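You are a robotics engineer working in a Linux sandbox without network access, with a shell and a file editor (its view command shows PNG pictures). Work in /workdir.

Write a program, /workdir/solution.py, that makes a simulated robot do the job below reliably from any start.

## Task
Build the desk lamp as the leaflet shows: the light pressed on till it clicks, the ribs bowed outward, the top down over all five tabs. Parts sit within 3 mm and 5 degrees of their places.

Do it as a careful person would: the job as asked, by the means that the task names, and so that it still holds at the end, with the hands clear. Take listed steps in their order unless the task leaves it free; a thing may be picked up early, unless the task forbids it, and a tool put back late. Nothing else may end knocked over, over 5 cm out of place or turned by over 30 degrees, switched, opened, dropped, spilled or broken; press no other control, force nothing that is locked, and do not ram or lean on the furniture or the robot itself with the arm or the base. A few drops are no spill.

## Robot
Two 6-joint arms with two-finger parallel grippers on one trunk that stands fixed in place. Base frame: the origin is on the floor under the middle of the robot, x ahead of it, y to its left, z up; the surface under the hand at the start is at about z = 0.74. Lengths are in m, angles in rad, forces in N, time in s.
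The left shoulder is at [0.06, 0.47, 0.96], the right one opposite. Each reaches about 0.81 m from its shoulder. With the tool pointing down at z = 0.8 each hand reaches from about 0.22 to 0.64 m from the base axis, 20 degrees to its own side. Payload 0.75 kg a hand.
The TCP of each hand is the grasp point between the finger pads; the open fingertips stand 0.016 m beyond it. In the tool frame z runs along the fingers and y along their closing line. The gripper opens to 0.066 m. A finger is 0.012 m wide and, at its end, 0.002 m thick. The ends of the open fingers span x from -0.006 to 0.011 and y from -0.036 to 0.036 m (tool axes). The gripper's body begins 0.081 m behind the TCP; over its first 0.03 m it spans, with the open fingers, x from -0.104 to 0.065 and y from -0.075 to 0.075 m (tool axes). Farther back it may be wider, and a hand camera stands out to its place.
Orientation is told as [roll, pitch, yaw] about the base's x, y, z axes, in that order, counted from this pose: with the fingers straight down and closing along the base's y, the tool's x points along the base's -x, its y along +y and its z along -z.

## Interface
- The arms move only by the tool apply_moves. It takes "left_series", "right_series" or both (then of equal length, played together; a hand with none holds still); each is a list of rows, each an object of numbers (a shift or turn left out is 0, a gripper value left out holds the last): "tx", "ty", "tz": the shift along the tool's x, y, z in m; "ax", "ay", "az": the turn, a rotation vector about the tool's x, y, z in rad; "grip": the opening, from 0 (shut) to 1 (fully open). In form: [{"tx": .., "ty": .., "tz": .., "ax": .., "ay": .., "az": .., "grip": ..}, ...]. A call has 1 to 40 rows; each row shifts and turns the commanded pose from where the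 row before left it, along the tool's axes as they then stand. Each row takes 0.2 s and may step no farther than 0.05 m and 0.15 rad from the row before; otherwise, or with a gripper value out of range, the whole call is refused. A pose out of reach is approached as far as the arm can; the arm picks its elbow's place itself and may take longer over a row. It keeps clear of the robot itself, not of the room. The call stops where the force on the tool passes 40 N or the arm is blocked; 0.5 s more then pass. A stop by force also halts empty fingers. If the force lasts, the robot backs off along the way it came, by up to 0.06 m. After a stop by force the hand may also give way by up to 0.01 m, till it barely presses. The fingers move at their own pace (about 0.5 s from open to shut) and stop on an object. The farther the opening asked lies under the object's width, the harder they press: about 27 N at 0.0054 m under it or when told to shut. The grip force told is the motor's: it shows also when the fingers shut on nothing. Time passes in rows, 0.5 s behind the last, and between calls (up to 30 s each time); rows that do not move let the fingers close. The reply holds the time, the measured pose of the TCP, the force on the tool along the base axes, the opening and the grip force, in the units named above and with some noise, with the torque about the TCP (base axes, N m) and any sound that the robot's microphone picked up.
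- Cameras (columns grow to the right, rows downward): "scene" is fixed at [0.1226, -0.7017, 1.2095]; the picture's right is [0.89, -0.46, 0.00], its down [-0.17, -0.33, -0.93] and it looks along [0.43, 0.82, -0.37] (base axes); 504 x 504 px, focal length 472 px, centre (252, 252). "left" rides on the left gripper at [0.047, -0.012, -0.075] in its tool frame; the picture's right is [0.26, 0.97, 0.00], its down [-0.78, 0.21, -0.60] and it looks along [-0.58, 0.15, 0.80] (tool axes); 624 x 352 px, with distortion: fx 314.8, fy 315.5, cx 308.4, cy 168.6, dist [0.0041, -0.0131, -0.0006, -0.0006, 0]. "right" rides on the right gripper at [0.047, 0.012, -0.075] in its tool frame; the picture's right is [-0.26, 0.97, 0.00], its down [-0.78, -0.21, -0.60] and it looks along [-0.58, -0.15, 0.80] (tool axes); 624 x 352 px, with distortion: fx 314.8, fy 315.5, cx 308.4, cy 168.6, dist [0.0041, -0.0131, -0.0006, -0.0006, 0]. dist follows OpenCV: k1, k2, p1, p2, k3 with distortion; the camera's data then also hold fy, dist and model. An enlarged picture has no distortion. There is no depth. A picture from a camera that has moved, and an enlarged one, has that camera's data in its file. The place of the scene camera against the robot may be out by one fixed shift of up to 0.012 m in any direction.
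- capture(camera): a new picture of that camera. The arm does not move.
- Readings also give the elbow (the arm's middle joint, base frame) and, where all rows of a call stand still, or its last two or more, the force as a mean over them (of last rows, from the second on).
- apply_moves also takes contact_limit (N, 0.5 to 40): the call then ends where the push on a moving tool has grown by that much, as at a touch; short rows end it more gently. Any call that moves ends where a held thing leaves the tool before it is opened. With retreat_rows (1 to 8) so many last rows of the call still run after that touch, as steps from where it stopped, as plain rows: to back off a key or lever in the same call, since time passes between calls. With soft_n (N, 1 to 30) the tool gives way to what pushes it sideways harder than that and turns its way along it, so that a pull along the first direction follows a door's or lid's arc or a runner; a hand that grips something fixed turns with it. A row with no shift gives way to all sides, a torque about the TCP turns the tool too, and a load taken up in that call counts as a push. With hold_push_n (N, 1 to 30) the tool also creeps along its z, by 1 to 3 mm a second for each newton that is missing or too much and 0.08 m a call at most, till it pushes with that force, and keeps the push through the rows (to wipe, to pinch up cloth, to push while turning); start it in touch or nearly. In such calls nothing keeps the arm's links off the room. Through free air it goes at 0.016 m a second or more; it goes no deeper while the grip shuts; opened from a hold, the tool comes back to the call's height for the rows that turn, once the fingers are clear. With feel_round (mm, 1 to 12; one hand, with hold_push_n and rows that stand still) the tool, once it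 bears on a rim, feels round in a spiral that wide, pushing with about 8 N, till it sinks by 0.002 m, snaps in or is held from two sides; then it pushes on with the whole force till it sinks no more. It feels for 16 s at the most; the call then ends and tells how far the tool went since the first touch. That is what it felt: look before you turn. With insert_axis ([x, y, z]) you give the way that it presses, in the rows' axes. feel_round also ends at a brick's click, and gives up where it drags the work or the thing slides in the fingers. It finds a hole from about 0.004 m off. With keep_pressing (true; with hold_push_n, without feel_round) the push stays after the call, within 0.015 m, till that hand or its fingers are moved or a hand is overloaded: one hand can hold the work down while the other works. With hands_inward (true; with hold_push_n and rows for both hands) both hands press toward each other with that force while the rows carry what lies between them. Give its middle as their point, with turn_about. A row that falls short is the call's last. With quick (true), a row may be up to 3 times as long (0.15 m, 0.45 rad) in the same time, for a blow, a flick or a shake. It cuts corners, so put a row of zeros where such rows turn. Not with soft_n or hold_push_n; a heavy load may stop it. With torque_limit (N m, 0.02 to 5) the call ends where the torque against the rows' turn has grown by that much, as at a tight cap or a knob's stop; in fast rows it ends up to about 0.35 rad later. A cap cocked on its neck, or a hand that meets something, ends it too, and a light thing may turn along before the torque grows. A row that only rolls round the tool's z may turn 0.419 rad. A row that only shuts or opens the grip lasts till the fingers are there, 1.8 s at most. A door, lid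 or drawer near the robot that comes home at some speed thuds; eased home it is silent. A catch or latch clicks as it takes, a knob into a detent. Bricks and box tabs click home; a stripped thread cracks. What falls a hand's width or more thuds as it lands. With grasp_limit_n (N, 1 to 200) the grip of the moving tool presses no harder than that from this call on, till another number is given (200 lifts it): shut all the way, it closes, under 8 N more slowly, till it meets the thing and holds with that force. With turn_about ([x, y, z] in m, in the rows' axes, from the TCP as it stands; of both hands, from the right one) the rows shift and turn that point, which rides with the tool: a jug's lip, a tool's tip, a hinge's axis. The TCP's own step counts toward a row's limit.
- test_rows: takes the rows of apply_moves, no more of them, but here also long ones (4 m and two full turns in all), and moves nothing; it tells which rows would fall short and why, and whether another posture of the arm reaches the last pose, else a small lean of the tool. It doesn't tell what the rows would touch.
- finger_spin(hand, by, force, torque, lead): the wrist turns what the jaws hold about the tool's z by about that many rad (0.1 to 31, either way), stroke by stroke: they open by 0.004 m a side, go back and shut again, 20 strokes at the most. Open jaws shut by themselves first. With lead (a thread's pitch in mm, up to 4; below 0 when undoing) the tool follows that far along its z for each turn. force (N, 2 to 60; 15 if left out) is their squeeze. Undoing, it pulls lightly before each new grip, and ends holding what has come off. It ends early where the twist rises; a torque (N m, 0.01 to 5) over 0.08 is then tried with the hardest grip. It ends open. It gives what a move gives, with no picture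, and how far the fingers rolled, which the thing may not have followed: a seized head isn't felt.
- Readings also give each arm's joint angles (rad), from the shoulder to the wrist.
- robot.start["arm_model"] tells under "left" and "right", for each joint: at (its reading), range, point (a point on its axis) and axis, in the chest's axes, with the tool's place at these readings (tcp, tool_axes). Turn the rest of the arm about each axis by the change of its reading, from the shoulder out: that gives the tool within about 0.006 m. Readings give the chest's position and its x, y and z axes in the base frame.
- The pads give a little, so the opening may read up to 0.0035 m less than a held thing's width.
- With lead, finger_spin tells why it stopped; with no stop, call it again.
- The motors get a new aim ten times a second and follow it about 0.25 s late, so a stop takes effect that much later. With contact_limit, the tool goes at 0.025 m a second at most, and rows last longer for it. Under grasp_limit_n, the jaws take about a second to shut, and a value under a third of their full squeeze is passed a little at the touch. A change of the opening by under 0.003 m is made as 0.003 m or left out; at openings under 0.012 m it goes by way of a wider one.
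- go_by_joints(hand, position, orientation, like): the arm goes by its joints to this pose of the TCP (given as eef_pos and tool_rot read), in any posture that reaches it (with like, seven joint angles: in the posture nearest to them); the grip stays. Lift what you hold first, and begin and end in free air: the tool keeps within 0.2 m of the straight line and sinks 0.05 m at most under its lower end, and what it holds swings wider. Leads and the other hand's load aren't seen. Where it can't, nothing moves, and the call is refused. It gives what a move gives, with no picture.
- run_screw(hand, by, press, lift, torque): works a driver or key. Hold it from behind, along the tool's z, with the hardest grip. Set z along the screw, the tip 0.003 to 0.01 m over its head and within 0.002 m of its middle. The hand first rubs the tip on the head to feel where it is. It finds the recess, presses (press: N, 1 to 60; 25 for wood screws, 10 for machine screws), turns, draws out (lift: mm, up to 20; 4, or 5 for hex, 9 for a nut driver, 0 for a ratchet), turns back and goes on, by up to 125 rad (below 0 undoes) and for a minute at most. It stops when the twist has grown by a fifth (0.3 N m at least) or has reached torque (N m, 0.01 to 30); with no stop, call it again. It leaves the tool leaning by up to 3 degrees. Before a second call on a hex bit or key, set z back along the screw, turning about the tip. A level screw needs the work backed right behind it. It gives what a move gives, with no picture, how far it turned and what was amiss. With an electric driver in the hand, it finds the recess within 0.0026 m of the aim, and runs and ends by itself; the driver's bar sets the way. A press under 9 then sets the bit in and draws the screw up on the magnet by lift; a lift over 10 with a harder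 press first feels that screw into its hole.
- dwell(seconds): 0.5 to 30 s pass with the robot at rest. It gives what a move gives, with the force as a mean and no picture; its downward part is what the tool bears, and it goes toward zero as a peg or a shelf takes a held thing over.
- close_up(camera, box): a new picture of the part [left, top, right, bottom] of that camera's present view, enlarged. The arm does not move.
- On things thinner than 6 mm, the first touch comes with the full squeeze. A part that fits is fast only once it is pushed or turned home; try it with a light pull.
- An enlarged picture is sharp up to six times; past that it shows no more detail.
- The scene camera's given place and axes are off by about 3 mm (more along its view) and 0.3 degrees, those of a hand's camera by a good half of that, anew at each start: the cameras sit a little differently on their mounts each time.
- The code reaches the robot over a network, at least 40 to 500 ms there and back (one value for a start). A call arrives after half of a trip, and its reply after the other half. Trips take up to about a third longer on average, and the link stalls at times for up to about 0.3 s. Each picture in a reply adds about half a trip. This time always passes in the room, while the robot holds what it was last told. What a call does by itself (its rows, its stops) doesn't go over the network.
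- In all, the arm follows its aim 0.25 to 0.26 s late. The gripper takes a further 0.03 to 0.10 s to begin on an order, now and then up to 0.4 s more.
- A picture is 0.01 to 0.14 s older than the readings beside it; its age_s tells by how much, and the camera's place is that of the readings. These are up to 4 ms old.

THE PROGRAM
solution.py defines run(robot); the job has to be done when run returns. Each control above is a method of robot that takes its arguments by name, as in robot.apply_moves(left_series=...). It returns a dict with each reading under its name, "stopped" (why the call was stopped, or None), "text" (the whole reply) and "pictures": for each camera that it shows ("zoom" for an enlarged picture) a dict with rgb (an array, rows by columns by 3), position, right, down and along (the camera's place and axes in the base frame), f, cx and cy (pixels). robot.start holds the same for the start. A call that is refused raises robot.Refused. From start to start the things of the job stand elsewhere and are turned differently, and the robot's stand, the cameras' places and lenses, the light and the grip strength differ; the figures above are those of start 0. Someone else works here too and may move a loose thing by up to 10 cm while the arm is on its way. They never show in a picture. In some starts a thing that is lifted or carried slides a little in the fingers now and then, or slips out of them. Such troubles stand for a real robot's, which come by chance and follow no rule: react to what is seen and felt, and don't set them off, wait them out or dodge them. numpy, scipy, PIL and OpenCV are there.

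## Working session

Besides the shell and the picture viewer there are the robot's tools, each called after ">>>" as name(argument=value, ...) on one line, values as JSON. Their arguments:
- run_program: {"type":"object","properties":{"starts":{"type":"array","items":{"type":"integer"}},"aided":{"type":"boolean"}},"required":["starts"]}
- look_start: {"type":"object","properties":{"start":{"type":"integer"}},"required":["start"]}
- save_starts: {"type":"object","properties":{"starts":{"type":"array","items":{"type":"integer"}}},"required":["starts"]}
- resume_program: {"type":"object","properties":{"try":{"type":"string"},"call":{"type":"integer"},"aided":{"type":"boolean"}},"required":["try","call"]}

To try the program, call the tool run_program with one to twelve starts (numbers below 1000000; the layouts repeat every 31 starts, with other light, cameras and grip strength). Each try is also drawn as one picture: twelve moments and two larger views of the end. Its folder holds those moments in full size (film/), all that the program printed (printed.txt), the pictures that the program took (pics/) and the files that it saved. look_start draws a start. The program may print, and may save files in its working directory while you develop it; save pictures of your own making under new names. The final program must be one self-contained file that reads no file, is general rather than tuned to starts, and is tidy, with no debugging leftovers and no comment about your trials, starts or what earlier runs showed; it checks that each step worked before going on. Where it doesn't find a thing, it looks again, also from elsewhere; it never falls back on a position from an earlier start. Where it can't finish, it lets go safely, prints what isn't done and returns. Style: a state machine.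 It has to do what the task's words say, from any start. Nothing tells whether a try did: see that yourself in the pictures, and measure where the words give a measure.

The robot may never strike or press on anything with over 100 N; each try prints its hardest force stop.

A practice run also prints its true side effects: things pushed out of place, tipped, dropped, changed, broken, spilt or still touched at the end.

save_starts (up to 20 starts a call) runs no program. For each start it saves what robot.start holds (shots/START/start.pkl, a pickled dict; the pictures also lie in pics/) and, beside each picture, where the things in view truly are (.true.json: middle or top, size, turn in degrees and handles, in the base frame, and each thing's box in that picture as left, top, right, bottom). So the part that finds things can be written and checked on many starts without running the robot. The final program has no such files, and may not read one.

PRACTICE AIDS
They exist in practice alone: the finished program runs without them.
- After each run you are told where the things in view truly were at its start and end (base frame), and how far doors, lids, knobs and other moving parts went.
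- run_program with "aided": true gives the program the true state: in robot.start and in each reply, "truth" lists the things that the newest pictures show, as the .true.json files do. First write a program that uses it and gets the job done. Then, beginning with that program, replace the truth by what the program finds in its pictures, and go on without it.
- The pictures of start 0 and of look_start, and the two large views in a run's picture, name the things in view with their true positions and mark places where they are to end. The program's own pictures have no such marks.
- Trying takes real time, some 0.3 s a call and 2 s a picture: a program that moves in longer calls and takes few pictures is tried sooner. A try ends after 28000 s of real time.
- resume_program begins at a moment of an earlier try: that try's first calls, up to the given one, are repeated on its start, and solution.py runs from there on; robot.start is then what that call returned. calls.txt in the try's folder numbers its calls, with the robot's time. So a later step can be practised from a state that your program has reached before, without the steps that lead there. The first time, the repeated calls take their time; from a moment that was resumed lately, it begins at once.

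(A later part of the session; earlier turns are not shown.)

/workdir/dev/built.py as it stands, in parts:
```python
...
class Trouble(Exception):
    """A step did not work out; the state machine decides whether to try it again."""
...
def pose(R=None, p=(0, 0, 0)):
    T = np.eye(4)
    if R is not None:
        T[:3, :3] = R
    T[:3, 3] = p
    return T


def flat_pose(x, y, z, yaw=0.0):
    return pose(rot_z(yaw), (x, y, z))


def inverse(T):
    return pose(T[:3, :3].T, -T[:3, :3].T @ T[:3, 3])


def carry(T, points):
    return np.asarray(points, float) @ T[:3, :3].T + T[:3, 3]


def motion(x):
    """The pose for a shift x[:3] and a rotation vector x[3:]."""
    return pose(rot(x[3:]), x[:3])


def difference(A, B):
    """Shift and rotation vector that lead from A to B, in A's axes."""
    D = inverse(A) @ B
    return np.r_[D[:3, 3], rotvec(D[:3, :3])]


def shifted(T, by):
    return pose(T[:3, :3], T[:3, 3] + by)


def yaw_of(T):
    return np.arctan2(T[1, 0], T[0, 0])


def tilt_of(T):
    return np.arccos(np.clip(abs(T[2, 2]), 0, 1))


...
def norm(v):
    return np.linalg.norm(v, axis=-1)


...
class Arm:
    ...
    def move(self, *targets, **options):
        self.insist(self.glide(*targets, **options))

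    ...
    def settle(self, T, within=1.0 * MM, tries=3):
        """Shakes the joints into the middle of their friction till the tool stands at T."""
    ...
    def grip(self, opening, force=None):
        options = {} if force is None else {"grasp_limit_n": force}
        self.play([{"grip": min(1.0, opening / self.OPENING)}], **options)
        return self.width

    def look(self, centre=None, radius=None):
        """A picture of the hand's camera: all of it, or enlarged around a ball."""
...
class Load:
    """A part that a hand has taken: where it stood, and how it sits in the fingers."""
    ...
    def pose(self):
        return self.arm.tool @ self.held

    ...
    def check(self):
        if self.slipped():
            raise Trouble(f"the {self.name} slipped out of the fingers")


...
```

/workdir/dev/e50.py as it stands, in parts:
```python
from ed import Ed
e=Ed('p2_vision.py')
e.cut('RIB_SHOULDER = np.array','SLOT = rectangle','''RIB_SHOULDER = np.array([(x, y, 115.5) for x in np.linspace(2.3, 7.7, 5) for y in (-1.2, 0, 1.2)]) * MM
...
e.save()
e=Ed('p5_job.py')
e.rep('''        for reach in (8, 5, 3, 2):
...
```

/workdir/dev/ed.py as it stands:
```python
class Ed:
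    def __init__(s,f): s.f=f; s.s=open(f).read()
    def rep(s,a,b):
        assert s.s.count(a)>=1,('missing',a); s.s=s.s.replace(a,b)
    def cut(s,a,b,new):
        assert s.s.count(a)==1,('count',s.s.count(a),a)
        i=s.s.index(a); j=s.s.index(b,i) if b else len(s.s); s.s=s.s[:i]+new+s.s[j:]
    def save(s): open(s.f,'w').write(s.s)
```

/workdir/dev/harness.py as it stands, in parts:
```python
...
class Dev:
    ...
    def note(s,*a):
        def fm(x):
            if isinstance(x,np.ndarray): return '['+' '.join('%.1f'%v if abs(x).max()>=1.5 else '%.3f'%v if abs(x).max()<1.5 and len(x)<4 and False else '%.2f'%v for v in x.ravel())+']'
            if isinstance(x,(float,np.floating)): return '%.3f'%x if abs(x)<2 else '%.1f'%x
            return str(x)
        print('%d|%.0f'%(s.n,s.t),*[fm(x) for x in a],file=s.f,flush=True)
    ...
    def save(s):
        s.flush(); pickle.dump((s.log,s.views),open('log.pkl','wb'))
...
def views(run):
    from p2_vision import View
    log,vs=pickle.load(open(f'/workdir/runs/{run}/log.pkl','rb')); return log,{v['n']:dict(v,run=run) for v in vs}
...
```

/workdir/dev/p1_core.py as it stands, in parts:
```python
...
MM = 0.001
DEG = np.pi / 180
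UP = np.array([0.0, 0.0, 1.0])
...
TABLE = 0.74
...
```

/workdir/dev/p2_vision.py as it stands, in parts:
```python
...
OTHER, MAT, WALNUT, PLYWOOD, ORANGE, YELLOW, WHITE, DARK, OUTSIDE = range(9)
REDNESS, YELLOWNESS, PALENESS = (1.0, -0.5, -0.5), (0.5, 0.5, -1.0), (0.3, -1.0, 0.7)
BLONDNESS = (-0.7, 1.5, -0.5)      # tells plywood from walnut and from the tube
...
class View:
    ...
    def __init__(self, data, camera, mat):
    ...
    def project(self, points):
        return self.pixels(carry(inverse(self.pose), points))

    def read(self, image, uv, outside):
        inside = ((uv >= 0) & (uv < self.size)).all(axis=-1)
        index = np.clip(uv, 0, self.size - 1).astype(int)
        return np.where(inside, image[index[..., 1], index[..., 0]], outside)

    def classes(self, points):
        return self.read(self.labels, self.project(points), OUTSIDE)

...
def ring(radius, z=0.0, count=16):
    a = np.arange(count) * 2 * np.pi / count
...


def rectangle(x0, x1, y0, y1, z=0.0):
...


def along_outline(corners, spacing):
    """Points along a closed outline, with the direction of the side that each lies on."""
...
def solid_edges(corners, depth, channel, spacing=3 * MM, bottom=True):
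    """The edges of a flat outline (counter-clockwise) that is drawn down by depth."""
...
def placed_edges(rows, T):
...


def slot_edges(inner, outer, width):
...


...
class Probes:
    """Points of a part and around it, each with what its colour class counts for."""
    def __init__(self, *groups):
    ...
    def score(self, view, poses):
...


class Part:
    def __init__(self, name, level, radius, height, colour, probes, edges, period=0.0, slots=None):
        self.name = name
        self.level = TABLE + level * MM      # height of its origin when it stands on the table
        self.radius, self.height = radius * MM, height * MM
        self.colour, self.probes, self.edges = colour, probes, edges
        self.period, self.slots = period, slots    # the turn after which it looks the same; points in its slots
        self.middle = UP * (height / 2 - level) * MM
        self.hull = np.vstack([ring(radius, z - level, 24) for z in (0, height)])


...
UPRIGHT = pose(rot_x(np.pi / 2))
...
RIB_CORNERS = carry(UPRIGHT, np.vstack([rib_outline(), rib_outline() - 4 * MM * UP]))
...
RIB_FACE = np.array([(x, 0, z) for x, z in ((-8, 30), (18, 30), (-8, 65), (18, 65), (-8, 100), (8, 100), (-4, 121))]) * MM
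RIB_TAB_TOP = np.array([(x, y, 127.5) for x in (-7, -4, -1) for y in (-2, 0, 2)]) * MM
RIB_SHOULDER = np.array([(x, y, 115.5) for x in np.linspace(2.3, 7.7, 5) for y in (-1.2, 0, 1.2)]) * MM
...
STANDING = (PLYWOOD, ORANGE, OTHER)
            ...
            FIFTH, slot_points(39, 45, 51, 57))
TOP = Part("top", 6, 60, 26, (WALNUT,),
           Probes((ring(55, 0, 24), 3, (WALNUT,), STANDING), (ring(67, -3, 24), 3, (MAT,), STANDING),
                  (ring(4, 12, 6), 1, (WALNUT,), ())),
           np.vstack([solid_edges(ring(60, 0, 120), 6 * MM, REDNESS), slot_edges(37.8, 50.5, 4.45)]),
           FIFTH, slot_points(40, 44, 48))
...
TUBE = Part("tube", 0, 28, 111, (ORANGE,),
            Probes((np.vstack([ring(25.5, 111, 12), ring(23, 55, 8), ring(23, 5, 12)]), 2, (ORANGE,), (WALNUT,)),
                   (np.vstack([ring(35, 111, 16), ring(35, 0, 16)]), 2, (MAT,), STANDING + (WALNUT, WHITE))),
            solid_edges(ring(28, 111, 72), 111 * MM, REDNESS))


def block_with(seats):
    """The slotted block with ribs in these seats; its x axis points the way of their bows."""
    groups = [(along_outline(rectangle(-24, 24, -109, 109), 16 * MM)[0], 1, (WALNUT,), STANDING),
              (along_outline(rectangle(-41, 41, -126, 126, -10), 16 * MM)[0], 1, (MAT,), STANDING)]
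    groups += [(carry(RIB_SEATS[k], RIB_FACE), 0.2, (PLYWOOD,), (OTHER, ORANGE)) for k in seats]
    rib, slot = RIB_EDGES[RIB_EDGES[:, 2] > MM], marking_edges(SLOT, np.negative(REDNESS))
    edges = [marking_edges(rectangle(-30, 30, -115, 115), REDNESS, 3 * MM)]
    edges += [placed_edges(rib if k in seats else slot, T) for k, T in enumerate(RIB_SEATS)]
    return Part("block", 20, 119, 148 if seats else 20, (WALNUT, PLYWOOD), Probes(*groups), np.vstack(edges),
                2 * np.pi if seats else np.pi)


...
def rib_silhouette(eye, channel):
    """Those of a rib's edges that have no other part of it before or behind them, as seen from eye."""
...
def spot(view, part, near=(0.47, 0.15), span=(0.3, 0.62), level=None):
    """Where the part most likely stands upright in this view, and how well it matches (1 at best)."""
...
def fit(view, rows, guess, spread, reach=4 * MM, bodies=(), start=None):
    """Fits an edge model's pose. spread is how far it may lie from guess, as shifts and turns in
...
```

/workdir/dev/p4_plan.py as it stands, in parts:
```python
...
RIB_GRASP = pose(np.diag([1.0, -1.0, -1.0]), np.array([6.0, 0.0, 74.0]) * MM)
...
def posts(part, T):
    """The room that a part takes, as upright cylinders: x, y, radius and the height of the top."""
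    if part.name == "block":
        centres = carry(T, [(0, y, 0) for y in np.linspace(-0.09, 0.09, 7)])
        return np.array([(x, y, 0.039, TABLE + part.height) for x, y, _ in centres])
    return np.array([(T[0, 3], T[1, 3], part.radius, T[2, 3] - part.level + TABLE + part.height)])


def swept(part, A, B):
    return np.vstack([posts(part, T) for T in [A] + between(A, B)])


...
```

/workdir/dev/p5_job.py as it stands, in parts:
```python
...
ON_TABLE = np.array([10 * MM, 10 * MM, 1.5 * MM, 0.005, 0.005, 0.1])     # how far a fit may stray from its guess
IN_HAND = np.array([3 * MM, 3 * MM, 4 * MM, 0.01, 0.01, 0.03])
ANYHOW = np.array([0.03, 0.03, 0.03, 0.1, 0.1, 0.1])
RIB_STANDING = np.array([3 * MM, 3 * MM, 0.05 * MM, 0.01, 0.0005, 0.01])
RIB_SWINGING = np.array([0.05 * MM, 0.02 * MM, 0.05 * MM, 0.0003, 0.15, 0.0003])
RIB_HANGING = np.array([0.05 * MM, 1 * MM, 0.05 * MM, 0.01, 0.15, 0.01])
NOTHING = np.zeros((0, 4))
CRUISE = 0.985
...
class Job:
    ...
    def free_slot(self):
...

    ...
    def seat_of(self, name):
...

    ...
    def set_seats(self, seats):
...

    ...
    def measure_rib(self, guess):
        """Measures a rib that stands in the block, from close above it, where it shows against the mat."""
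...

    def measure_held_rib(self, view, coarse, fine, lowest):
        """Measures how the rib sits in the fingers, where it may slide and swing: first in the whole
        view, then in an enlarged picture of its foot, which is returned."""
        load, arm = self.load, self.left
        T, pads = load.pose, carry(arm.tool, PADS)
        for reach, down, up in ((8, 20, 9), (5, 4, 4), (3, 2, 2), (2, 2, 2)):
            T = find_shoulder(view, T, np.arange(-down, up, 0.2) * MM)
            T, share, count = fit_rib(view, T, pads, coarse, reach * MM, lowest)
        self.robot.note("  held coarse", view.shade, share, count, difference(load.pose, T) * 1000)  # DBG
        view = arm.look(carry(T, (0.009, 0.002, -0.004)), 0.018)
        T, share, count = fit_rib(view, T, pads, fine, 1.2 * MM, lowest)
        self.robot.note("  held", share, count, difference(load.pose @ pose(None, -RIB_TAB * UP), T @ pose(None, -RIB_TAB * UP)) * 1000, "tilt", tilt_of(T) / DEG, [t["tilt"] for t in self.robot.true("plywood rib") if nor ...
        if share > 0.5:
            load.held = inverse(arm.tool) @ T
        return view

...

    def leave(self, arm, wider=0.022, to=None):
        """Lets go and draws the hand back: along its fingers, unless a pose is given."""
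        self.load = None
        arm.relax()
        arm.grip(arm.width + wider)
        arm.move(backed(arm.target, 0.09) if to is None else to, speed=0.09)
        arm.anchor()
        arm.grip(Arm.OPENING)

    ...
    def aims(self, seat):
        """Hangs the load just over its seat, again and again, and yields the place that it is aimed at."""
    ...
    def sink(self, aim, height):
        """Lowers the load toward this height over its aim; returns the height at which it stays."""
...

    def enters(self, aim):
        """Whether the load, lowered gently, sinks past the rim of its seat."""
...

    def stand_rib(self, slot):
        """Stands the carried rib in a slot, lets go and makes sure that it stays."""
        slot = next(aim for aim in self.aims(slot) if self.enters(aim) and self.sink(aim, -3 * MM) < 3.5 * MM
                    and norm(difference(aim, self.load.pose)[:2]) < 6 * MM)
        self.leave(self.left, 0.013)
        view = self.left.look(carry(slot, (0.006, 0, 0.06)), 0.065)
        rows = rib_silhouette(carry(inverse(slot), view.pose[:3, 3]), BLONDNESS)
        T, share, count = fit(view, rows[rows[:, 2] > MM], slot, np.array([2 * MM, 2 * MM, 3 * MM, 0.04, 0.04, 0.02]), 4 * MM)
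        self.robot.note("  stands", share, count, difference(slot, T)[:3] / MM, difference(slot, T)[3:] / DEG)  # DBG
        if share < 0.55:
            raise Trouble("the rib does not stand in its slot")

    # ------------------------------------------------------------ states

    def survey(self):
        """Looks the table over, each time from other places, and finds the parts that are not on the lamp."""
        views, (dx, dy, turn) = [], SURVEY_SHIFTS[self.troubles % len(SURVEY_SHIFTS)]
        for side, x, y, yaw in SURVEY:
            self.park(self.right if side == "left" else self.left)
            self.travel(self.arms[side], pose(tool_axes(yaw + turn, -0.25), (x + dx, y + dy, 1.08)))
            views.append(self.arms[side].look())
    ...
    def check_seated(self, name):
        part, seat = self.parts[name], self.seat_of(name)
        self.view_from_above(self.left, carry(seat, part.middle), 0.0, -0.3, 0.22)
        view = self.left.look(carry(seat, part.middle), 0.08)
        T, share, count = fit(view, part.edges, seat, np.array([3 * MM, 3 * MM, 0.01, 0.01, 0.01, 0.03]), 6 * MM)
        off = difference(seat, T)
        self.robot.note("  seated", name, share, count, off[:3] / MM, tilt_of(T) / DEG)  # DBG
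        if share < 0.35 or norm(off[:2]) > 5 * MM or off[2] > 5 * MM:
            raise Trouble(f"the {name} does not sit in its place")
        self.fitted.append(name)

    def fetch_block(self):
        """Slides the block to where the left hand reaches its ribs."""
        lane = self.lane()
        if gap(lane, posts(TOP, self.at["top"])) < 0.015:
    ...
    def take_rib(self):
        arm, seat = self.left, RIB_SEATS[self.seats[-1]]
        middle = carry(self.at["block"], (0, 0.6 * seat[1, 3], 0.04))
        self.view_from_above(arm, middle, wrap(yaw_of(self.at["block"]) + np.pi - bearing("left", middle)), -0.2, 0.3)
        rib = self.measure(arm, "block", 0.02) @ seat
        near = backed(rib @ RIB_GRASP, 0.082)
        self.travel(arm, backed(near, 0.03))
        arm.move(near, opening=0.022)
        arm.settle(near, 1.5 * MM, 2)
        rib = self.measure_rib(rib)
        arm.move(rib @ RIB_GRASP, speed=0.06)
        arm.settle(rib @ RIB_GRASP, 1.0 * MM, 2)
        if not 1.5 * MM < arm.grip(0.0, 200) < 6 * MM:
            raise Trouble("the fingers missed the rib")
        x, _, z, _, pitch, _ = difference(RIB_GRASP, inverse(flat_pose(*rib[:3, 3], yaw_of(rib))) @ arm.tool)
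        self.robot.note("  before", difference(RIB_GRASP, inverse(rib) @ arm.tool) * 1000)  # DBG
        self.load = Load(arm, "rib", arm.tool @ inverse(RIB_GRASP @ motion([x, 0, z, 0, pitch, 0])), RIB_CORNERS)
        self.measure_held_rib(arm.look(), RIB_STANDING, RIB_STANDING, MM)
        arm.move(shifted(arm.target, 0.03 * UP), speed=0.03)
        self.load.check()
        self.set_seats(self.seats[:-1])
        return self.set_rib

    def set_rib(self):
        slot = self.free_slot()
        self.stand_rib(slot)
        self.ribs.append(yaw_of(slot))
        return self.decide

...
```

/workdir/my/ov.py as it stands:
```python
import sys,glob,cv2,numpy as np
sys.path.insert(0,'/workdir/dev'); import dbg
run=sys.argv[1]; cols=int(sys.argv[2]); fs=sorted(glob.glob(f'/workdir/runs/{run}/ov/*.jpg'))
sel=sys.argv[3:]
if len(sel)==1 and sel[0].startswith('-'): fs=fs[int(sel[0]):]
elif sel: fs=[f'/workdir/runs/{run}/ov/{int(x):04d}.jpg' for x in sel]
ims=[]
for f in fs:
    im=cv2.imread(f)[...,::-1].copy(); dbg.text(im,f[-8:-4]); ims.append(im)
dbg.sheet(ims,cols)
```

View /workdir/my/m1.png

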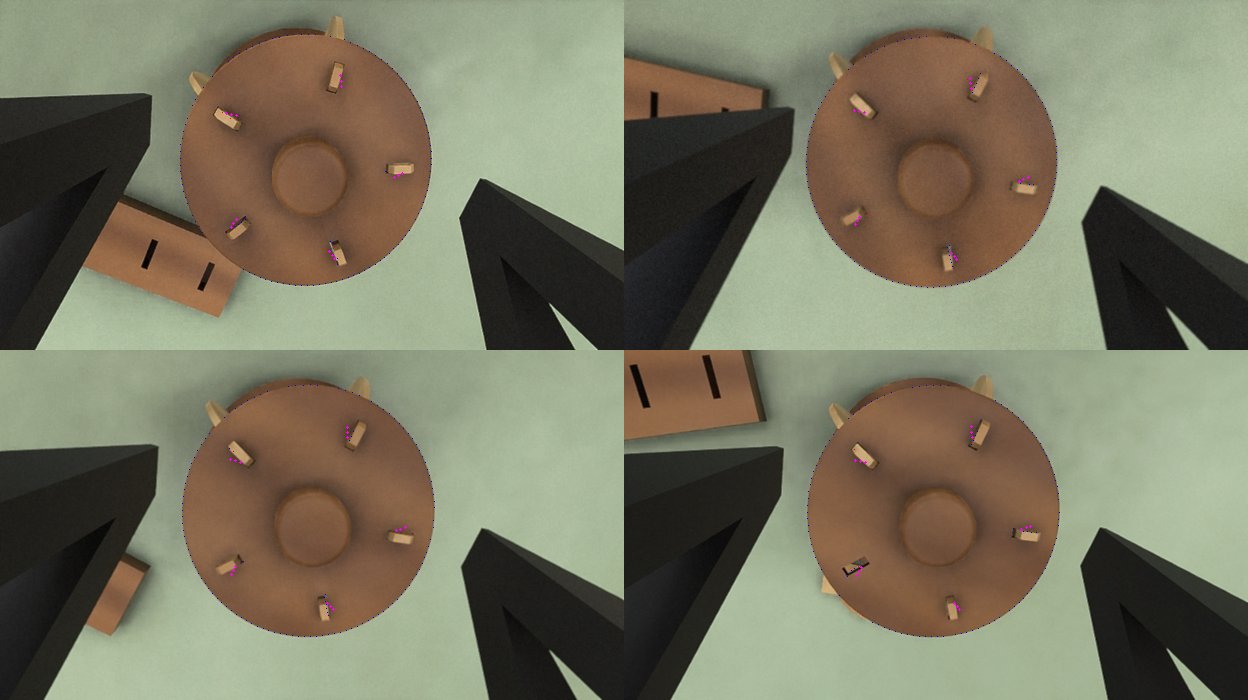

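```bash
cd /workdir/dev; cat > e51.py <<'EOF'
from ed import Ed
e=Ed('p2_vision.py')
e.rep('''TOP = Part("top", 6,''','''TOP_RIM = solid_edges(ring(60, 0, 120), 6 * MM, REDNESS)
TOP = Part("top", 6,''')
e.rep("np.vstack([solid_edges(ring(60, 0, 120), 6 * MM, REDNESS), slot_edges(37.8, 50.5, 4.45)])","np.vstack([TOP_RIM, slot_edges(37.8, 50.5, 4.45)])")
e.rep("RIB_TAB_TOP = np.array([(x, y, 127.5) for x in (-7, -4, -1) for y in (-2, 0, 2)]) * MM","RIB_TAB_TOP = np.array([(x, y, 127.5) for x in (-7, -4, -1) for y in (-1.5, 0, 1.5)]) * MM")
e.s+='''

def shows_tab(view, T):
    """Whether the pale end of a rib that stands about at T shows in the picture."""
    places = carry(T, RIB_TAB_TOP + np.arange(-3, 4)[:, None, None] * (0, MM, 0))
    return (view.classes(places) == PLYWOOD).mean(axis=1).max() > 0.5
'''
e.save()
e=Ed('p5_job.py')
e.cut('    def stand_rib(self, slot):','    # ------------------------------------------------------------ states','''    def stand_rib(self, slot):
        """Stands the carried rib in a slot and lets go; one that then stands high or askew is set anew."""
        origin = self.load.origin
        for _ in range(3):
            aim = next(aim for aim in self.aims(slot) if self.enters(aim) and self.sink(aim, -3 * MM) < 3.5 * MM
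                       and norm(difference(aim, self.load.pose)[:2]) < 6 * MM)
            self.leave(self.left, 0.013)
            T = self.measure_standing_rib(aim)
            if T[2, 3] - aim[2, 3] < 2 * MM and tilt_of(T) < 2.5 * DEG:
                return
            self.draw_rib(T, origin)
        raise Trouble("the rib does not go down into its slot")

''')
e.rep('''    def measure_held_rib(''','''    def measure_standing_rib(self, slot):
        view = self.left.look(carry(slot, (0.006, 0, 0.06)), 0.065)
        rows = rib_silhouette(carry(inverse(slot), view.pose[:3, 3]), BLONDNESS)
        fits = [fit(view, rows[rows[:, 2] > MM], shifted(slot, height * UP), RIB_IN_SLOT) for height in (0.0, 7 * MM, 14 * MM)]
        T, share, _ = max(fits, key=lambda result: result[1] - 10 * (result[0][2, 3] - slot[2, 3]))
        self.robot.note("  stands", share, np.array([f[1] for f in fits]), difference(slot, T)[:3] / MM, difference(slot, T)[3:] / DEG)  # DBG
        if share < 0.55:
            raise Trouble("the rib does not stand in its slot")
        return T

    def measure_held_rib(''')
e.rep('RIB_SWINGING =','RIB_IN_SLOT = np.array([2 * MM, 2 * MM, 3 * MM, 0.04, 0.04, 0.02])\nRIB_SWINGING =')
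e.cut('        rib = self.measure_rib(rib)\n','    def set_rib(','''        rib = self.measure_rib(rib)
        self.draw_rib(rib, rib)
        self.set_seats(self.seats[:-1])
        return self.set_rib

''')
e.rep('''    def leave(self, arm, wider''','''    def draw_rib(self, rib, origin):
        """Grips a standing rib from just above it and draws it out of its slot."""
        arm, grasp = self.left, rib @ RIB_GRASP
        arm.grip(RIB_OPENING)
        arm.move(grasp, speed=0.06)
        arm.settle(grasp, 1.0 * MM, 2)
        if not 1.5 * MM < arm.grip(0.0, 200) < 6 * MM:
            raise Trouble("the fingers missed the rib")
        x, _, z, _, pitch, _ = difference(RIB_GRASP, inverse(flat_pose(*rib[:3, 3], yaw_of(rib))) @ arm.tool)
        self.robot.note("  before", difference(RIB_GRASP, inverse(rib) @ arm.tool) * 1000)  # DBG
        self.load = Load(arm, "rib", arm.tool @ inverse(RIB_GRASP @ motion([x, 0, z, 0, pitch, 0])), RIB_CORNERS)
        self.load.origin = origin
        self.measure_held_rib(arm.look(), RIB_STANDING, RIB_STANDING, MM)
        arm.move(shifted(arm.target, 0.03 * UP), speed=0.03)
        self.load.check()

    def leave(self, arm, wider''')
e.rep("arm.move(near, opening=0.022)","arm.move(near, opening=RIB_OPENING)")
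e.rep("NOTHING = np.zeros","RIB_OPENING = 0.022\nNOTHING = np.zeros")
e.rep('''        T, share, count = fit(view, part.edges, seat, np.array([3 * MM, 3 * MM, 0.01, 0.01, 0.01, 0.03]), 6 * MM)
''','''        T, share, count = fit(view, TOP_RIM if name == "top" else part.edges, seat, NEAR_SEAT, 6 * MM)
''')
e.rep('''        self.fitted.append(name)

    def fetch_block''','''        self.fitted.append(name)
        if name == "top":
            self.ribs = [direction for direction in self.ribs if shows_tab(view, shifted(self.slot(direction), (T - seat)[:3, 3]))]

    def fetch_block''')
e.rep("ANYHOW =","NEAR_SEAT = np.array([3 * MM, 3 * MM, 0.01, 0.01, 0.01, 0.03])\nANYHOW =")
e.save()
EOF
python3 e51.py; cat > t38.py <<'EOF'
import sys; sys.path.insert(0,'/workdir/dev')
from p5_job import *
import harness,dbg,glob,pickle,re,os
np.set_printoptions(suppress=True,linewidth=220,precision=2)
def load(f):
    u=pickle.Unpickler(open(f,'rb')); u.persistent_load=lambda i:None
    return u.load()[0]
S=[]
for d in sorted(glob.glob('/workdir/runs/04[789]_start*')):
    run=os.path.basename(d); log,vs=harness.views(run); cks=sorted(glob.glob(d+'/ck_*.pkl'))
    for line in open(d+'/notes.txt'):
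        if 'seated top' not in line and 'stands' not in line: continue
        n=int(line.split('|')[0]); job=load([c for c in cks if int(c.split('ck_')[1][:4])<n][-1]); v=harness.view(vs[n])
        if 'stands' in line:
            slot=job.free_slot(); rows = rib_silhouette(carry(inverse(slot), v.pose[:3, 3]), BLONDNESS)
            fits = [fit(v, rows[rows[:, 2] > MM], shifted(slot, height * UP), RIB_IN_SLOT) for height in (0.0, 7 * MM, 14 * MM)]
            T, share, _ = max(fits, key=lambda result: result[1] - 10 * (result[0][2, 3] - slot[2, 3]))
            z=np.array([f[0][2,3]-slot[2,3] for f in fits])/MM; S.append((share,(T-slot)[2,3]/MM,tilt_of(T)/DEG))
            if S[-1][1]>1 or S[-1][2]>1.5 or share<0.7: print('   ',run,n,np.array(S[-1]),z,np.array([f[1] for f in fits]))
            continue
        seat=job.seat_of('top')
        T,share,count=fit(v,TOP_RIM,seat,NEAR_SEAT,6*MM)
        f=lambda t:(v.classes(carry(t, RIB_TAB_TOP + np.arange(-3, 4)[:, None, None] * (0, MM, 0))) == PLYWOOD).mean(axis=1).max()
        print(run,'%.2f'%share,difference(seat,T)[:3]/MM,'%.1f'%(tilt_of(T)/DEG),np.array([f(shifted(job.slot(x),(T-seat)[:3,3])) for x in job.ribs]))
print(np.percentile(S,[0,5,50,95,99],axis=0))
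EOF
python3 t38.py
```

```text
    047_start12 380 [ 0.81 -5.09  1.71] [-5.09  2.75  4.58] [0.81 0.74 0.73]
047_start12 0.88 [ 0.26 -0.34 -0.69] 0.5 [0.89 0.89 1.   0.89 1.  ]
047_start7 0.92 [ 0.39 -0.05 -1.16] 0.6 [1.   1.   1.   0.56 1.  ]
048_start31 0.88 [ 0.96 -0.16 -0.98] 0.5 [1.   1.   1.   0.89 1.  ]
048_start33 0.87 [ 0.91 -0.79 -1.04] 0.5 [1. 1. 1. 1. 1.]
048_start34 0.93 [-0.32  0.72 -0.58] 0.6 [0.89 1.   1.   1.   1.  ]
048_start35 0.90 [ 0.46  0.71 -0.71] 0.3 [0.78 1.   0.67 1.   0.89]
048_start50 0.87 [-1.05  0.18 -0.64] 0.2 [0.78 1.   1.   1.   1.  ]
048_start51 0.89 [ 0.46 -0.08 -0.85] 0.3 [1.   1.   1.   0.78 1.  ]
048_start52 0.80 [ 0.66 -0.12 -0.93] 0.2 [0.89 1.   1.   0.89 1.  ]
048_start53 0.89 [-0.23 -1.64 -0.81] 0.3 [1. 1. 1. 1. 1.]
048_start54 0.88 [-0.04 -0.19 -0.88] 0.3 [1.   1.   0.89 1.   1.  ]
048_start55 0.97 [-0.07 -0.73 -0.87] 0.4 [0.89 1.   1.   1.   1.  ]
    048_start56 327 [ 0.66 -0.51  0.2 ] [-0.51  3.02 12.17] [0.66 0.68 0.56]
048_start56 0.94 [-0.24 -0.85 -0.9 ] 0.6 [0.78 1.   0.67 0.89 1.  ]
048_start57 0.90 [-0.49  0.42 -1.14] 0.4 [1. 1. 1. 1. 1.]
    049_start32 260 [0.9  2.22 0.66] [-0.02  2.22  5.4 ] [0.86 0.9  0.86]
049_start32 0.89 [-0.64 -0.01 -1.09] 0.6 [1.   1.   0.89 0.89 0.89]
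049_start36 0.88 [-1.02 -0.02 -0.82] 0.4 [1. 1. 1. 1. 1.]
    049_start37 274 [ 0.9  -2.4   2.34] [-2.4  -0.08  2.5 ] [0.9  0.87 0.86]
049_start37 0.81 [-0.26  0.44 -1.09] 0.3 [0.89 1.   1.   1.   1.  ]
    049_start38 293 [ 0.7  -0.96  0.26] [-0.96  1.47 12.96] [0.7  0.7  0.44]
049_start38 0.87 [-0.42  0.37 -0.58] 0.5 [1.   1.   1.   0.89 1.  ]
049_start39 0.89 [ 0.38 -0.01 -0.63] 0.3 [1.   1.   1.   0.78 1.  ]
049_start40 0.89 [ 0.19  0.18 -1.44] 0.6 [1.   1.   0.89 1.   1.  ]
049_start41 0.90 [ 0.04 -0.26 -0.6 ] 0.6 [1. 1. 1. 1. 1.]
    049_start42 310 [ 0.9  14.85  4.17] [ 7.53 11.6  14.85] [0.74 0.75 0.9 ]
049_start42 0.81 [ 0.42 -0.4  -1.03] 0.5 [1.   1.   1.   1.   0.67]
049_start58 0.79 [-0.36 -0.85 -1.5 ] 0.6 [1. 1. 1. 1. 1.]
    049_start59 275 [ 0.95 -3.17  1.84] [-3.17  2.96  5.67] [0.95 0.84 0.82]
049_start59 0.89 [-0.06 -0.47 -0.84] 0.3 [1. 1. 1. 1. 1.]
049_start60 0.93 [ 0.76  0.03 -0.81] 0.6 [1. 1. 1. 1. 1.]
[[ 0.66 -5.09  0.03]
 [ 0.8  -2.91  0.07]
 [ 0.92 -1.45  0.36]
 [ 0.97 -0.07  1.21]
 [ 0.98  1.73  2.22]]
```

```bash
cd /workdir/dev; cat > e52.py <<'EOF'
from ed import Ed
e=Ed('p2_vision.py')
e.cut('def shows_tab',None,'''def shows_tab(view, T):
    """Whether the pale end of a rib that stands about at T shows against the top around it."""
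    places = carry(T, RIB_TAB_TOP + np.arange(-10, 11)[:, None, None] * (0, MM, 0))
    across = view.read(view.colour[..., 1], view.project(places), 0.0).mean(axis=1)
    view.ratio = across[7:14].max() / np.median(across)  # DBG
    return across[7:14].max() > 1.12 * np.median(across)
''')
e.save()
e=Ed('p5_job.py')
e.rep("result[1] - 10 * (result[0][2, 3] - slot[2, 3])","result[1] - 15 * (result[0][2, 3] - slot[2, 3])")
e.rep("T[2, 3] - aim[2, 3] < 2 * MM and tilt_of(T) < 2.5 * DEG","T[2, 3] - aim[2, 3] < 3 * MM and tilt_of(T) < 3 * DEG")
e.save()
e=Ed('t38.py')
e.rep("if 'seated top' not in line and 'stands' not in line: continue","if 'seated top' not in line: continue")
e.cut("        f=lambda t","        print(run,'%.2f'","        f=lambda t:(shows_tab(v,t),v.ratio)[1]\n")
e.cut("print(np.percentile(S",None,"")
e.save()
EOF
python3 e52.py; python3 t38.py | cut -c1-12,40-
```

```text
047_start12 5 [1.52 1.74 1.58 1.73 1.5 ]
047_start7 0 [1.71 1.64 1.42 1.63 1.64]
048_start31 5 [1.69 1.6  1.33 1.72 1.73]
048_start33 5 [1.48 1.67 1.59 1.73 1.55]
048_start34 6 [1.8  1.59 1.43 1.78 1.53]
048_start35 3 [1.75 2.05 1.46 1.58 1.53]
048_start50 2 [1.79 1.77 1.49 1.67 1.69]
048_start51 3 [1.78 1.77 1.34 1.86 1.74]
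048_start52 2 [1.74 1.72 1.47 1.61 1.69]
048_start53 3 [1.67 1.89 1.47 1.7  1.41]
048_start54 3 [1.65 1.96 1.55 1.64 1.55]
048_start55 4 [1.65 1.61 1.5  1.95 1.58]
048_start56 6 [1.66 1.67 1.4  1.81 1.58]
048_start57 4 [1.86 1.85 1.4  1.74 1.55]
049_start32 6 [1.5  1.77 1.52 1.81 1.46]
049_start36 4 [1.53 1.77 1.65 1.91 1.39]
049_start37 3 [1.49 1.62 1.52 1.81 1.61]
049_start38 5 [1.5  1.57 1.47 1.76 1.6 ]
049_start39 3 [1.87 1.78 1.41 1.74 1.47]
049_start40 6 [1.69 1.92 1.52 1.62 1.48]
049_start41 6 [1.56 1.76 1.55 1.82 1.43]
049_start42 5 [1.5  1.73 1.58 1.94 1.13]
049_start58 6 [1.59 1.84 1.46 1.82 1.47]
049_start59 3 [1.86 2.04 1.61 1.72 1.37]
049_start60 6 [1.73 1.98 1.5  1.77 1.51]
```

```bash
cd /workdir/dev; sed -i 's/across\[7:14\].max() > 1.12/across[7:14].max() > 1.22/' p2_vision.py; sed -n 68,104p ../runs/049_start61/notes.txt | grep -v settle | cut -c1-140; python3 ../my/ov.py 049_start61 2 $(ls ../runs/049_start61/ov/*.jpg | sed 's/.*\/0*//; s/.jpg//' | awk '$1>150 && $1<216' | sed -n '1p;2p;3p;4p;7p;8p')
```

```text
137|211   bring at 0.906
138|214   >> stopped in row 9 (left hand): the held thing left the tool; the commanded pose is now the measured one | 
138|214 !! TROUBLE set_round the left arm fell short: stopped in row 9 (left hand): the held thing left the tool; the commanded pose is now 
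138|214 == recover real 353
144|222 == survey real 361
158|235   spotted base 0.911 [398.0 358.0 765.0]
161|239   sight left 0.750 0.938 242 d [0.07 0.28 -0.10] tilt 0.133 rise 0.218
164|243   sight left 1.000 0.894 193 d [0.19 0.09 -0.03] tilt 0.320 rise 0.896
164|243   spotted block 0.738 [466.4 -109.2 760.0]
164|243   spotted tube 0.312 [633.0 333.1 740.0]
164|243   spotted top 1.000 [557.0 510.0 746.0]
164|243 == decide real 417
164|243 == take_part real 417
164|243   shift tube left [555.0 325.0 740.0] (0, 0.3)
169|266   measure tube 0.344 [0.00 0.03] 5 d [-29.2 27.3 -0.1] tilt 0.028
175|275   measure tube 0.125 [0.28] 26 d [4.7 -0.7 0.6] tilt 0.270
175|275 !! TROUBLE take_part the tube is not where it was
175|275 == recover real 450
181|283 == survey real 456
195|296   spotted base 0.911 [398.0 359.0 765.0]
198|300   sight left 0.964 0.930 240 d [0.05 0.16 -0.09] tilt 0.128 rise 0.180
201|303   sight left 1.000 0.852 184 d [0.40 0.33 0.30] tilt 0.272 rise 0.955
201|303   spotted block 0.651 [459.9 -110.0 760.0]
201|303   spotted tube 0.297 [649.1 311.1 740.0]
204|319   spotted tube 0.391 [604.5 356.6 740.0]
204|319   spotted top 1.000 [558.0 510.0 746.0]
204|319 == decide real 518
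204|319 == take_part real 518
208|322   measure tube 0.500 [0.09 0.08] 13 d [3.6 2.0 0.3] tilt 0.084
214|332   measure tube 0.500 [0.37 0.28] 40 d [3.8 2.0 0.3] tilt 1.056
215|334   at grasp [0.4 -1.9 3.2] [0.42 0.28 0.05]
216|338   gripped tube 0.000 9.1
216|338 !! TROUBLE take_part the fingers missed the tube
216|338 == recover real 544
```

View /workdir/my/m1.png

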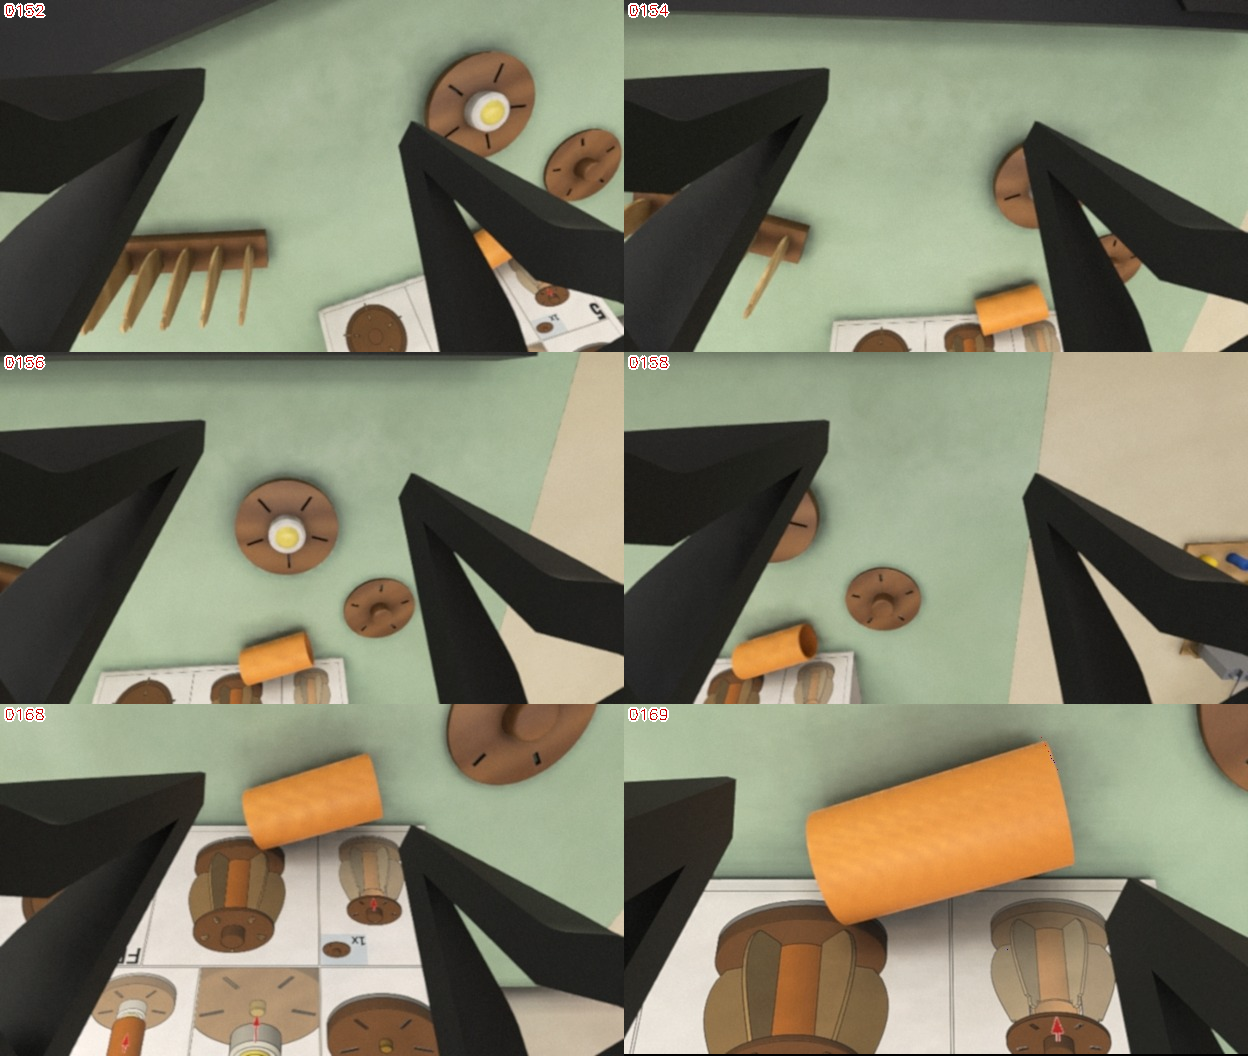

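```bash
cd /workdir/dev; cat > e53.py <<'EOF'
from ed import Ed
e=Ed('p2_vision.py')
e.rep('''    def __init__(self, name, level, radius, height, colour, probes, edges, period=0.0, slots=None):''',
'''    def __init__(self, name, level, radius, height, colour, probes, edges, period=0.0, slots=None, posts=None):''')
e.rep('''        self.middle = UP''','''        self.posts = np.array(posts or [(0, radius)]) * MM      # upright cylinders that hold it, as y and radius
        self.middle = UP''')
e.rep('''            solid_edges(ring(28, 111, 72), 111 * MM, REDNESS))
''','''            solid_edges(ring(28, 111, 72), 111 * MM, REDNESS))
LYING = UPRIGHT @ pose(None, -TUBE.middle)      # the tube's own frame in that of the fallen tube
FALLEN_TUBE = Part("tube", 28, 62, 56, (ORANGE,),
                   Probes((carry(LYING, np.vstack([ring(22, z, 8) for z in (6, 39, 72, 105)])), 2, (ORANGE,), (WALNUT,)),
                          (along_outline(rectangle(-42, 42, -74, 74), 14 * MM)[0], 2, (MAT,), STANDING[::2] + (WALNUT, WHITE))),
                   placed_edges(TUBE.edges, LYING), np.pi, posts=[(y, 32) for y in range(-40, 41, 20)])
''')
e.rep('''                2 * np.pi if seats else np.pi)''','''                2 * np.pi if seats else np.pi, posts=[(y, 39) for y in range(-90, 91, 30)])''')
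e.save()
e=Ed('p4_plan.py')
e.cut('''    if part.name == "block":
        centres''','def swept','''    return np.array([(*(T[:2, 3] + y * T[:2, 1]), radius, T[2, 3] - part.level + TABLE + part.height) for y, radius in part.posts])


''')
e.save()
EOF
python3 e53.py; cat > t39.py <<'EOF'
import sys; sys.path.insert(0,'/workdir/dev')
from p5_job import *
import harness,dbg,glob,pickle,re,os,time
np.set_printoptions(suppress=True,linewidth=220,precision=2)
for d in sorted(glob.glob('/workdir/runs/04[89]_start*')):
    run=os.path.basename(d); log,vs=harness.views(run); notes=open(d+'/notes.txt').read()
    for m in list(re.finditer(r'(\d+)\|\d+ == survey',notes))[:4]:
        n0=int(m.group(1)); sv=[harness.view(vs[n]) for n in sorted(vs) if n>n0][:6]
        if 'spotted tube' not in notes[m.end():].split('==')[0] or n0==0 and run[-1] in '02468': continue
        out=[]; t0=time.time()
        for part in (TUBE,FALLEN_TUBE):
            r=[spot(v,part) for v in sv]; r=[x for x in r if x[0] is not None]
            poses=np.array([x[0] for x in r]); total=sum(part.probes.score(v,poses) for v in sv)
            out.append('%.2f sum %.2f %s'%(max(x[1] for x in r),total.max(),poses[total.argmax()][:2,3]))
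        print(run,n0,' | '.join(out),'%.1f'%(time.time()-t0))
EOF
python3 t39.py
```

```text
048_start31 0 0.86 sum 1.62 [0.56 0.08] | 0.88 sum 1.78 [0.59 0.07] 0.8
048_start33 0 0.73 sum 1.77 [0.65 0.39] | 0.85 sum 1.57 [0.66 0.4 ] 1.4
048_start35 0 0.73 sum 1.53 [0.33 0.23] | 0.75 sum 1.56 [0.36 0.25] 1.0
048_start50 346 0.45 sum 0.95 [0.41 0.22] | 0.44 sum 0.72 [0.43 0.23] 0.8
048_start51 0 0.81 sum 1.58 [0.55 0.43] | 0.90 sum 1.46 [0.53 0.42] 1.0
048_start51 58 0.86 sum 1.80 [0.52 0.43] | 1.00 sum 1.56 [0.55 0.44] 0.9
048_start51 124 0.84 sum 2.25 [0.52 0.43] | 0.87 sum 1.62 [0.55 0.44] 1.2
048_start53 0 0.64 sum 1.20 [0.66 0.08] | 0.84 sum 1.54 [0.68 0.08] 0.7
048_start54 61 0.81 sum 1.55 [0.44 0.11] | 0.77 sum 1.25 [0.46 0.1 ] 0.8
048_start55 0 0.72 sum 1.05 [ 0.52 -0.08] | 0.84 sum 1.05 [ 0.55 -0.1 ] 0.9
048_start57 0 0.67 sum 1.42 [0.62 0.06] | 0.72 sum 1.35 [0.65 0.05] 1.0
049_start37 0 0.83 sum 1.80 [0.37 0.27] | 0.88 sum 1.61 [0.39 0.29] 1.3
049_start37 60 0.80 sum 1.69 [0.39 0.28] | 0.80 sum 1.52 [0.42 0.31] 0.8
049_start37 172 0.78 sum 1.86 [0.39 0.29] | 0.79 sum 1.54 [0.42 0.3 ] 0.7
049_start39 0 0.75 sum 1.44 [0.35 0.2 ] | 0.66 sum 1.43 [0.35 0.2 ] 0.9
049_start40 83 0.75 sum 2.05 [0.36 0.25] | 0.59 sum 1.32 [0.36 0.25] 1.8
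049_start40 393 0.55 sum 0.73 [0.49 0.32] | 0.51 sum 0.77 [0.58 0.47] 1.4
049_start41 0 0.83 sum 1.31 [0.45 0.03] | 0.97 sum 1.74 [0.48 0.03] 1.4
049_start58 118 0.84 sum 1.22 [0.53 0.06] | 0.97 sum 1.17 [0.56 0.05] 1.8
049_start59 0 0.84 sum 1.50 [0.58 0.33] | 0.85 sum 1.43 [0.61 0.33] 2.2
049_start61 0 0.72 sum 1.58 [0.52 0.19] | 0.84 sum 1.75 [0.55 0.19] 0.9
049_start61 53 0.77 sum 1.61 [0.56 0.19] | 0.87 sum 1.65 [0.59 0.2 ] 1.1
049_start61 144 0.31 sum 0.62 [0.65 0.31] | 0.74 sum 1.85 [0.62 0.33] 1.2
049_start61 181 0.31 sum 0.58 [0.65 0.31] | 0.75 sum 1.72 [0.63 0.33] 0.9
```

```bash
cd /workdir/dev; cat > t40.py <<'EOF'
import sys; sys.path.insert(0,'/workdir/dev')
from p5_job import *
import harness,dbg,glob,pickle,re,os,time
np.set_printoptions(suppress=True,linewidth=220,precision=2)
def load(f):
    u=pickle.Unpickler(open(f,'rb')); u.persistent_load=lambda i:None
    return u.load()[0]
for d in sorted(glob.glob('/workdir/runs/04[89]_start*')):
    run=os.path.basename(d); log,vs=harness.views(run); cks=sorted(glob.glob(d+'/ck_*.pkl')); first=True
    for line in open(d+'/notes.txt'):
        if ' == ' in line: first=True
        if 'measure tube' not in line or not first: continue
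        first=False; n=int(line.split('|')[0]); job=load([c for c in cks if int(c.split('ck_')[1][:4])<n][-1]); near=job.at['tube']
        v=harness.view(vs[n]); out=[]
        for part in (TUBE,FALLEN_TUBE):
            T,match=spot(v,part,near[:2,3],(0.05,0.05))
            if T is None: out.append('-'); continue
            T2,share,count=fit(v,part.edges,T,ON_TABLE,5*MM)
            out.append('%.2f %.2f %3d'%(match,share,count))
        e=v.pose[:3,3]-near[:3,3]; print(run[4:],n,' | '.join(out),'%.0f'%(np.arctan2(norm(e[:2]),e[2])/DEG))
EOF
python3 t40.py | column -c 200
```

```text
bash: column: command not found
Exception ignored on flushing sys.stdout:
BrokenPipeError: [Errno 32] Broken pipe
```

```bash
cd /workdir/dev; python3 t40.py | sed 's/start//' | paste - - 
```

```text
31 137 0.86 0.83 119 | 0.75 0.29  42 33	31 158 0.75 0.94 135 | 0.66 0.15  22 14
33 115 0.86 0.95 137 | 1.00 0.04   6 23	33 135 0.73 0.94 135 | 0.58 0.00   0 14
34 133 0.77 0.97 140 | 0.76 0.32  46 33	34 154 0.75 0.91 131 | 0.59 0.06   9 14
35 136 0.66 0.96 138 | 0.55 0.17  25 15	50 134 0.78 0.97 140 | 0.85 0.01   2 23
50 155 0.78 0.97 139 | 0.67 0.11  16 14	51 198 0.73 0.94 136 | 0.67 0.00   0 15
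52 48 0.66 0.98 141 | 0.69 0.08  11 14	52 137 0.66 0.96 138 | 0.62 0.00   0 15
53 174 0.75 0.97 139 | 0.75 0.30  43 33	53 195 0.73 0.92 132 | 0.58 0.15  22 14
54 177 0.77 0.94 135 | 0.67 0.13  19 14	55 158 0.78 0.92 133 | 0.87 0.06   9 24
55 180 0.77 0.94 136 | 0.63 0.06   9 14	56 135 0.73 0.69  99 | 0.67 0.05   7 15
57 138 0.67 0.96 138 | 0.71 0.31  45 49	57 158 0.75 0.97 139 | 0.58 0.17  24 14
32 182 0.73 0.99 142 | 0.67 0.00   0 14	36 115 0.77 0.95 137 | 0.67 0.15  21 14
37 157 0.66 0.94 135 | 0.52 0.13  19 14	37 197 0.67 0.91 131 | 0.53 0.06   8 14
38 157 0.75 0.71 102 | 0.70 0.13  19 15	39 46 0.75 0.98 141 | 0.60 0.14  20 15
39 155 0.75 0.94 136 | 0.58 0.07  10 14	40 48 0.77 0.91 131 | 0.69 0.08  11 14
40 178 0.69 0.97 140 | 0.49 0.15  22 14	41 137 0.83 0.95 137 | 0.89 0.03   4 23
41 158 0.75 0.88 127 | 0.59 0.15  22 14	42 110 0.77 0.95 137 | 0.67 0.00   0 15
58 170 0.86 0.91 131 | 0.95 0.04   6 24	58 191 0.73 0.97 139 | 0.59 0.15  21 14
59 115 0.80 0.94 136 | 0.72 0.05   7 15	60 135 0.73 0.92 133 | 0.66 0.07   9 15
61 128 0.84 0.60  86 | 0.91 0.03   5 23	61 169 0.34 0.00   0 | 0.82 0.96 134 24
61 208 0.50 0.08  11 | 0.85 0.94 136 14	61 249 0.47 0.06   8 | 0.85 0.97 140 15
61 287 0.33 0.00   0 | 0.75 0.95 124 24	61 325 0.31 0.07  10 | 0.74 0.93 122 24
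61 364 0.52 0.09  13 | 0.85 0.97 139 14	61 402 0.33 0.00   0 | 0.82 0.96 135 24
```

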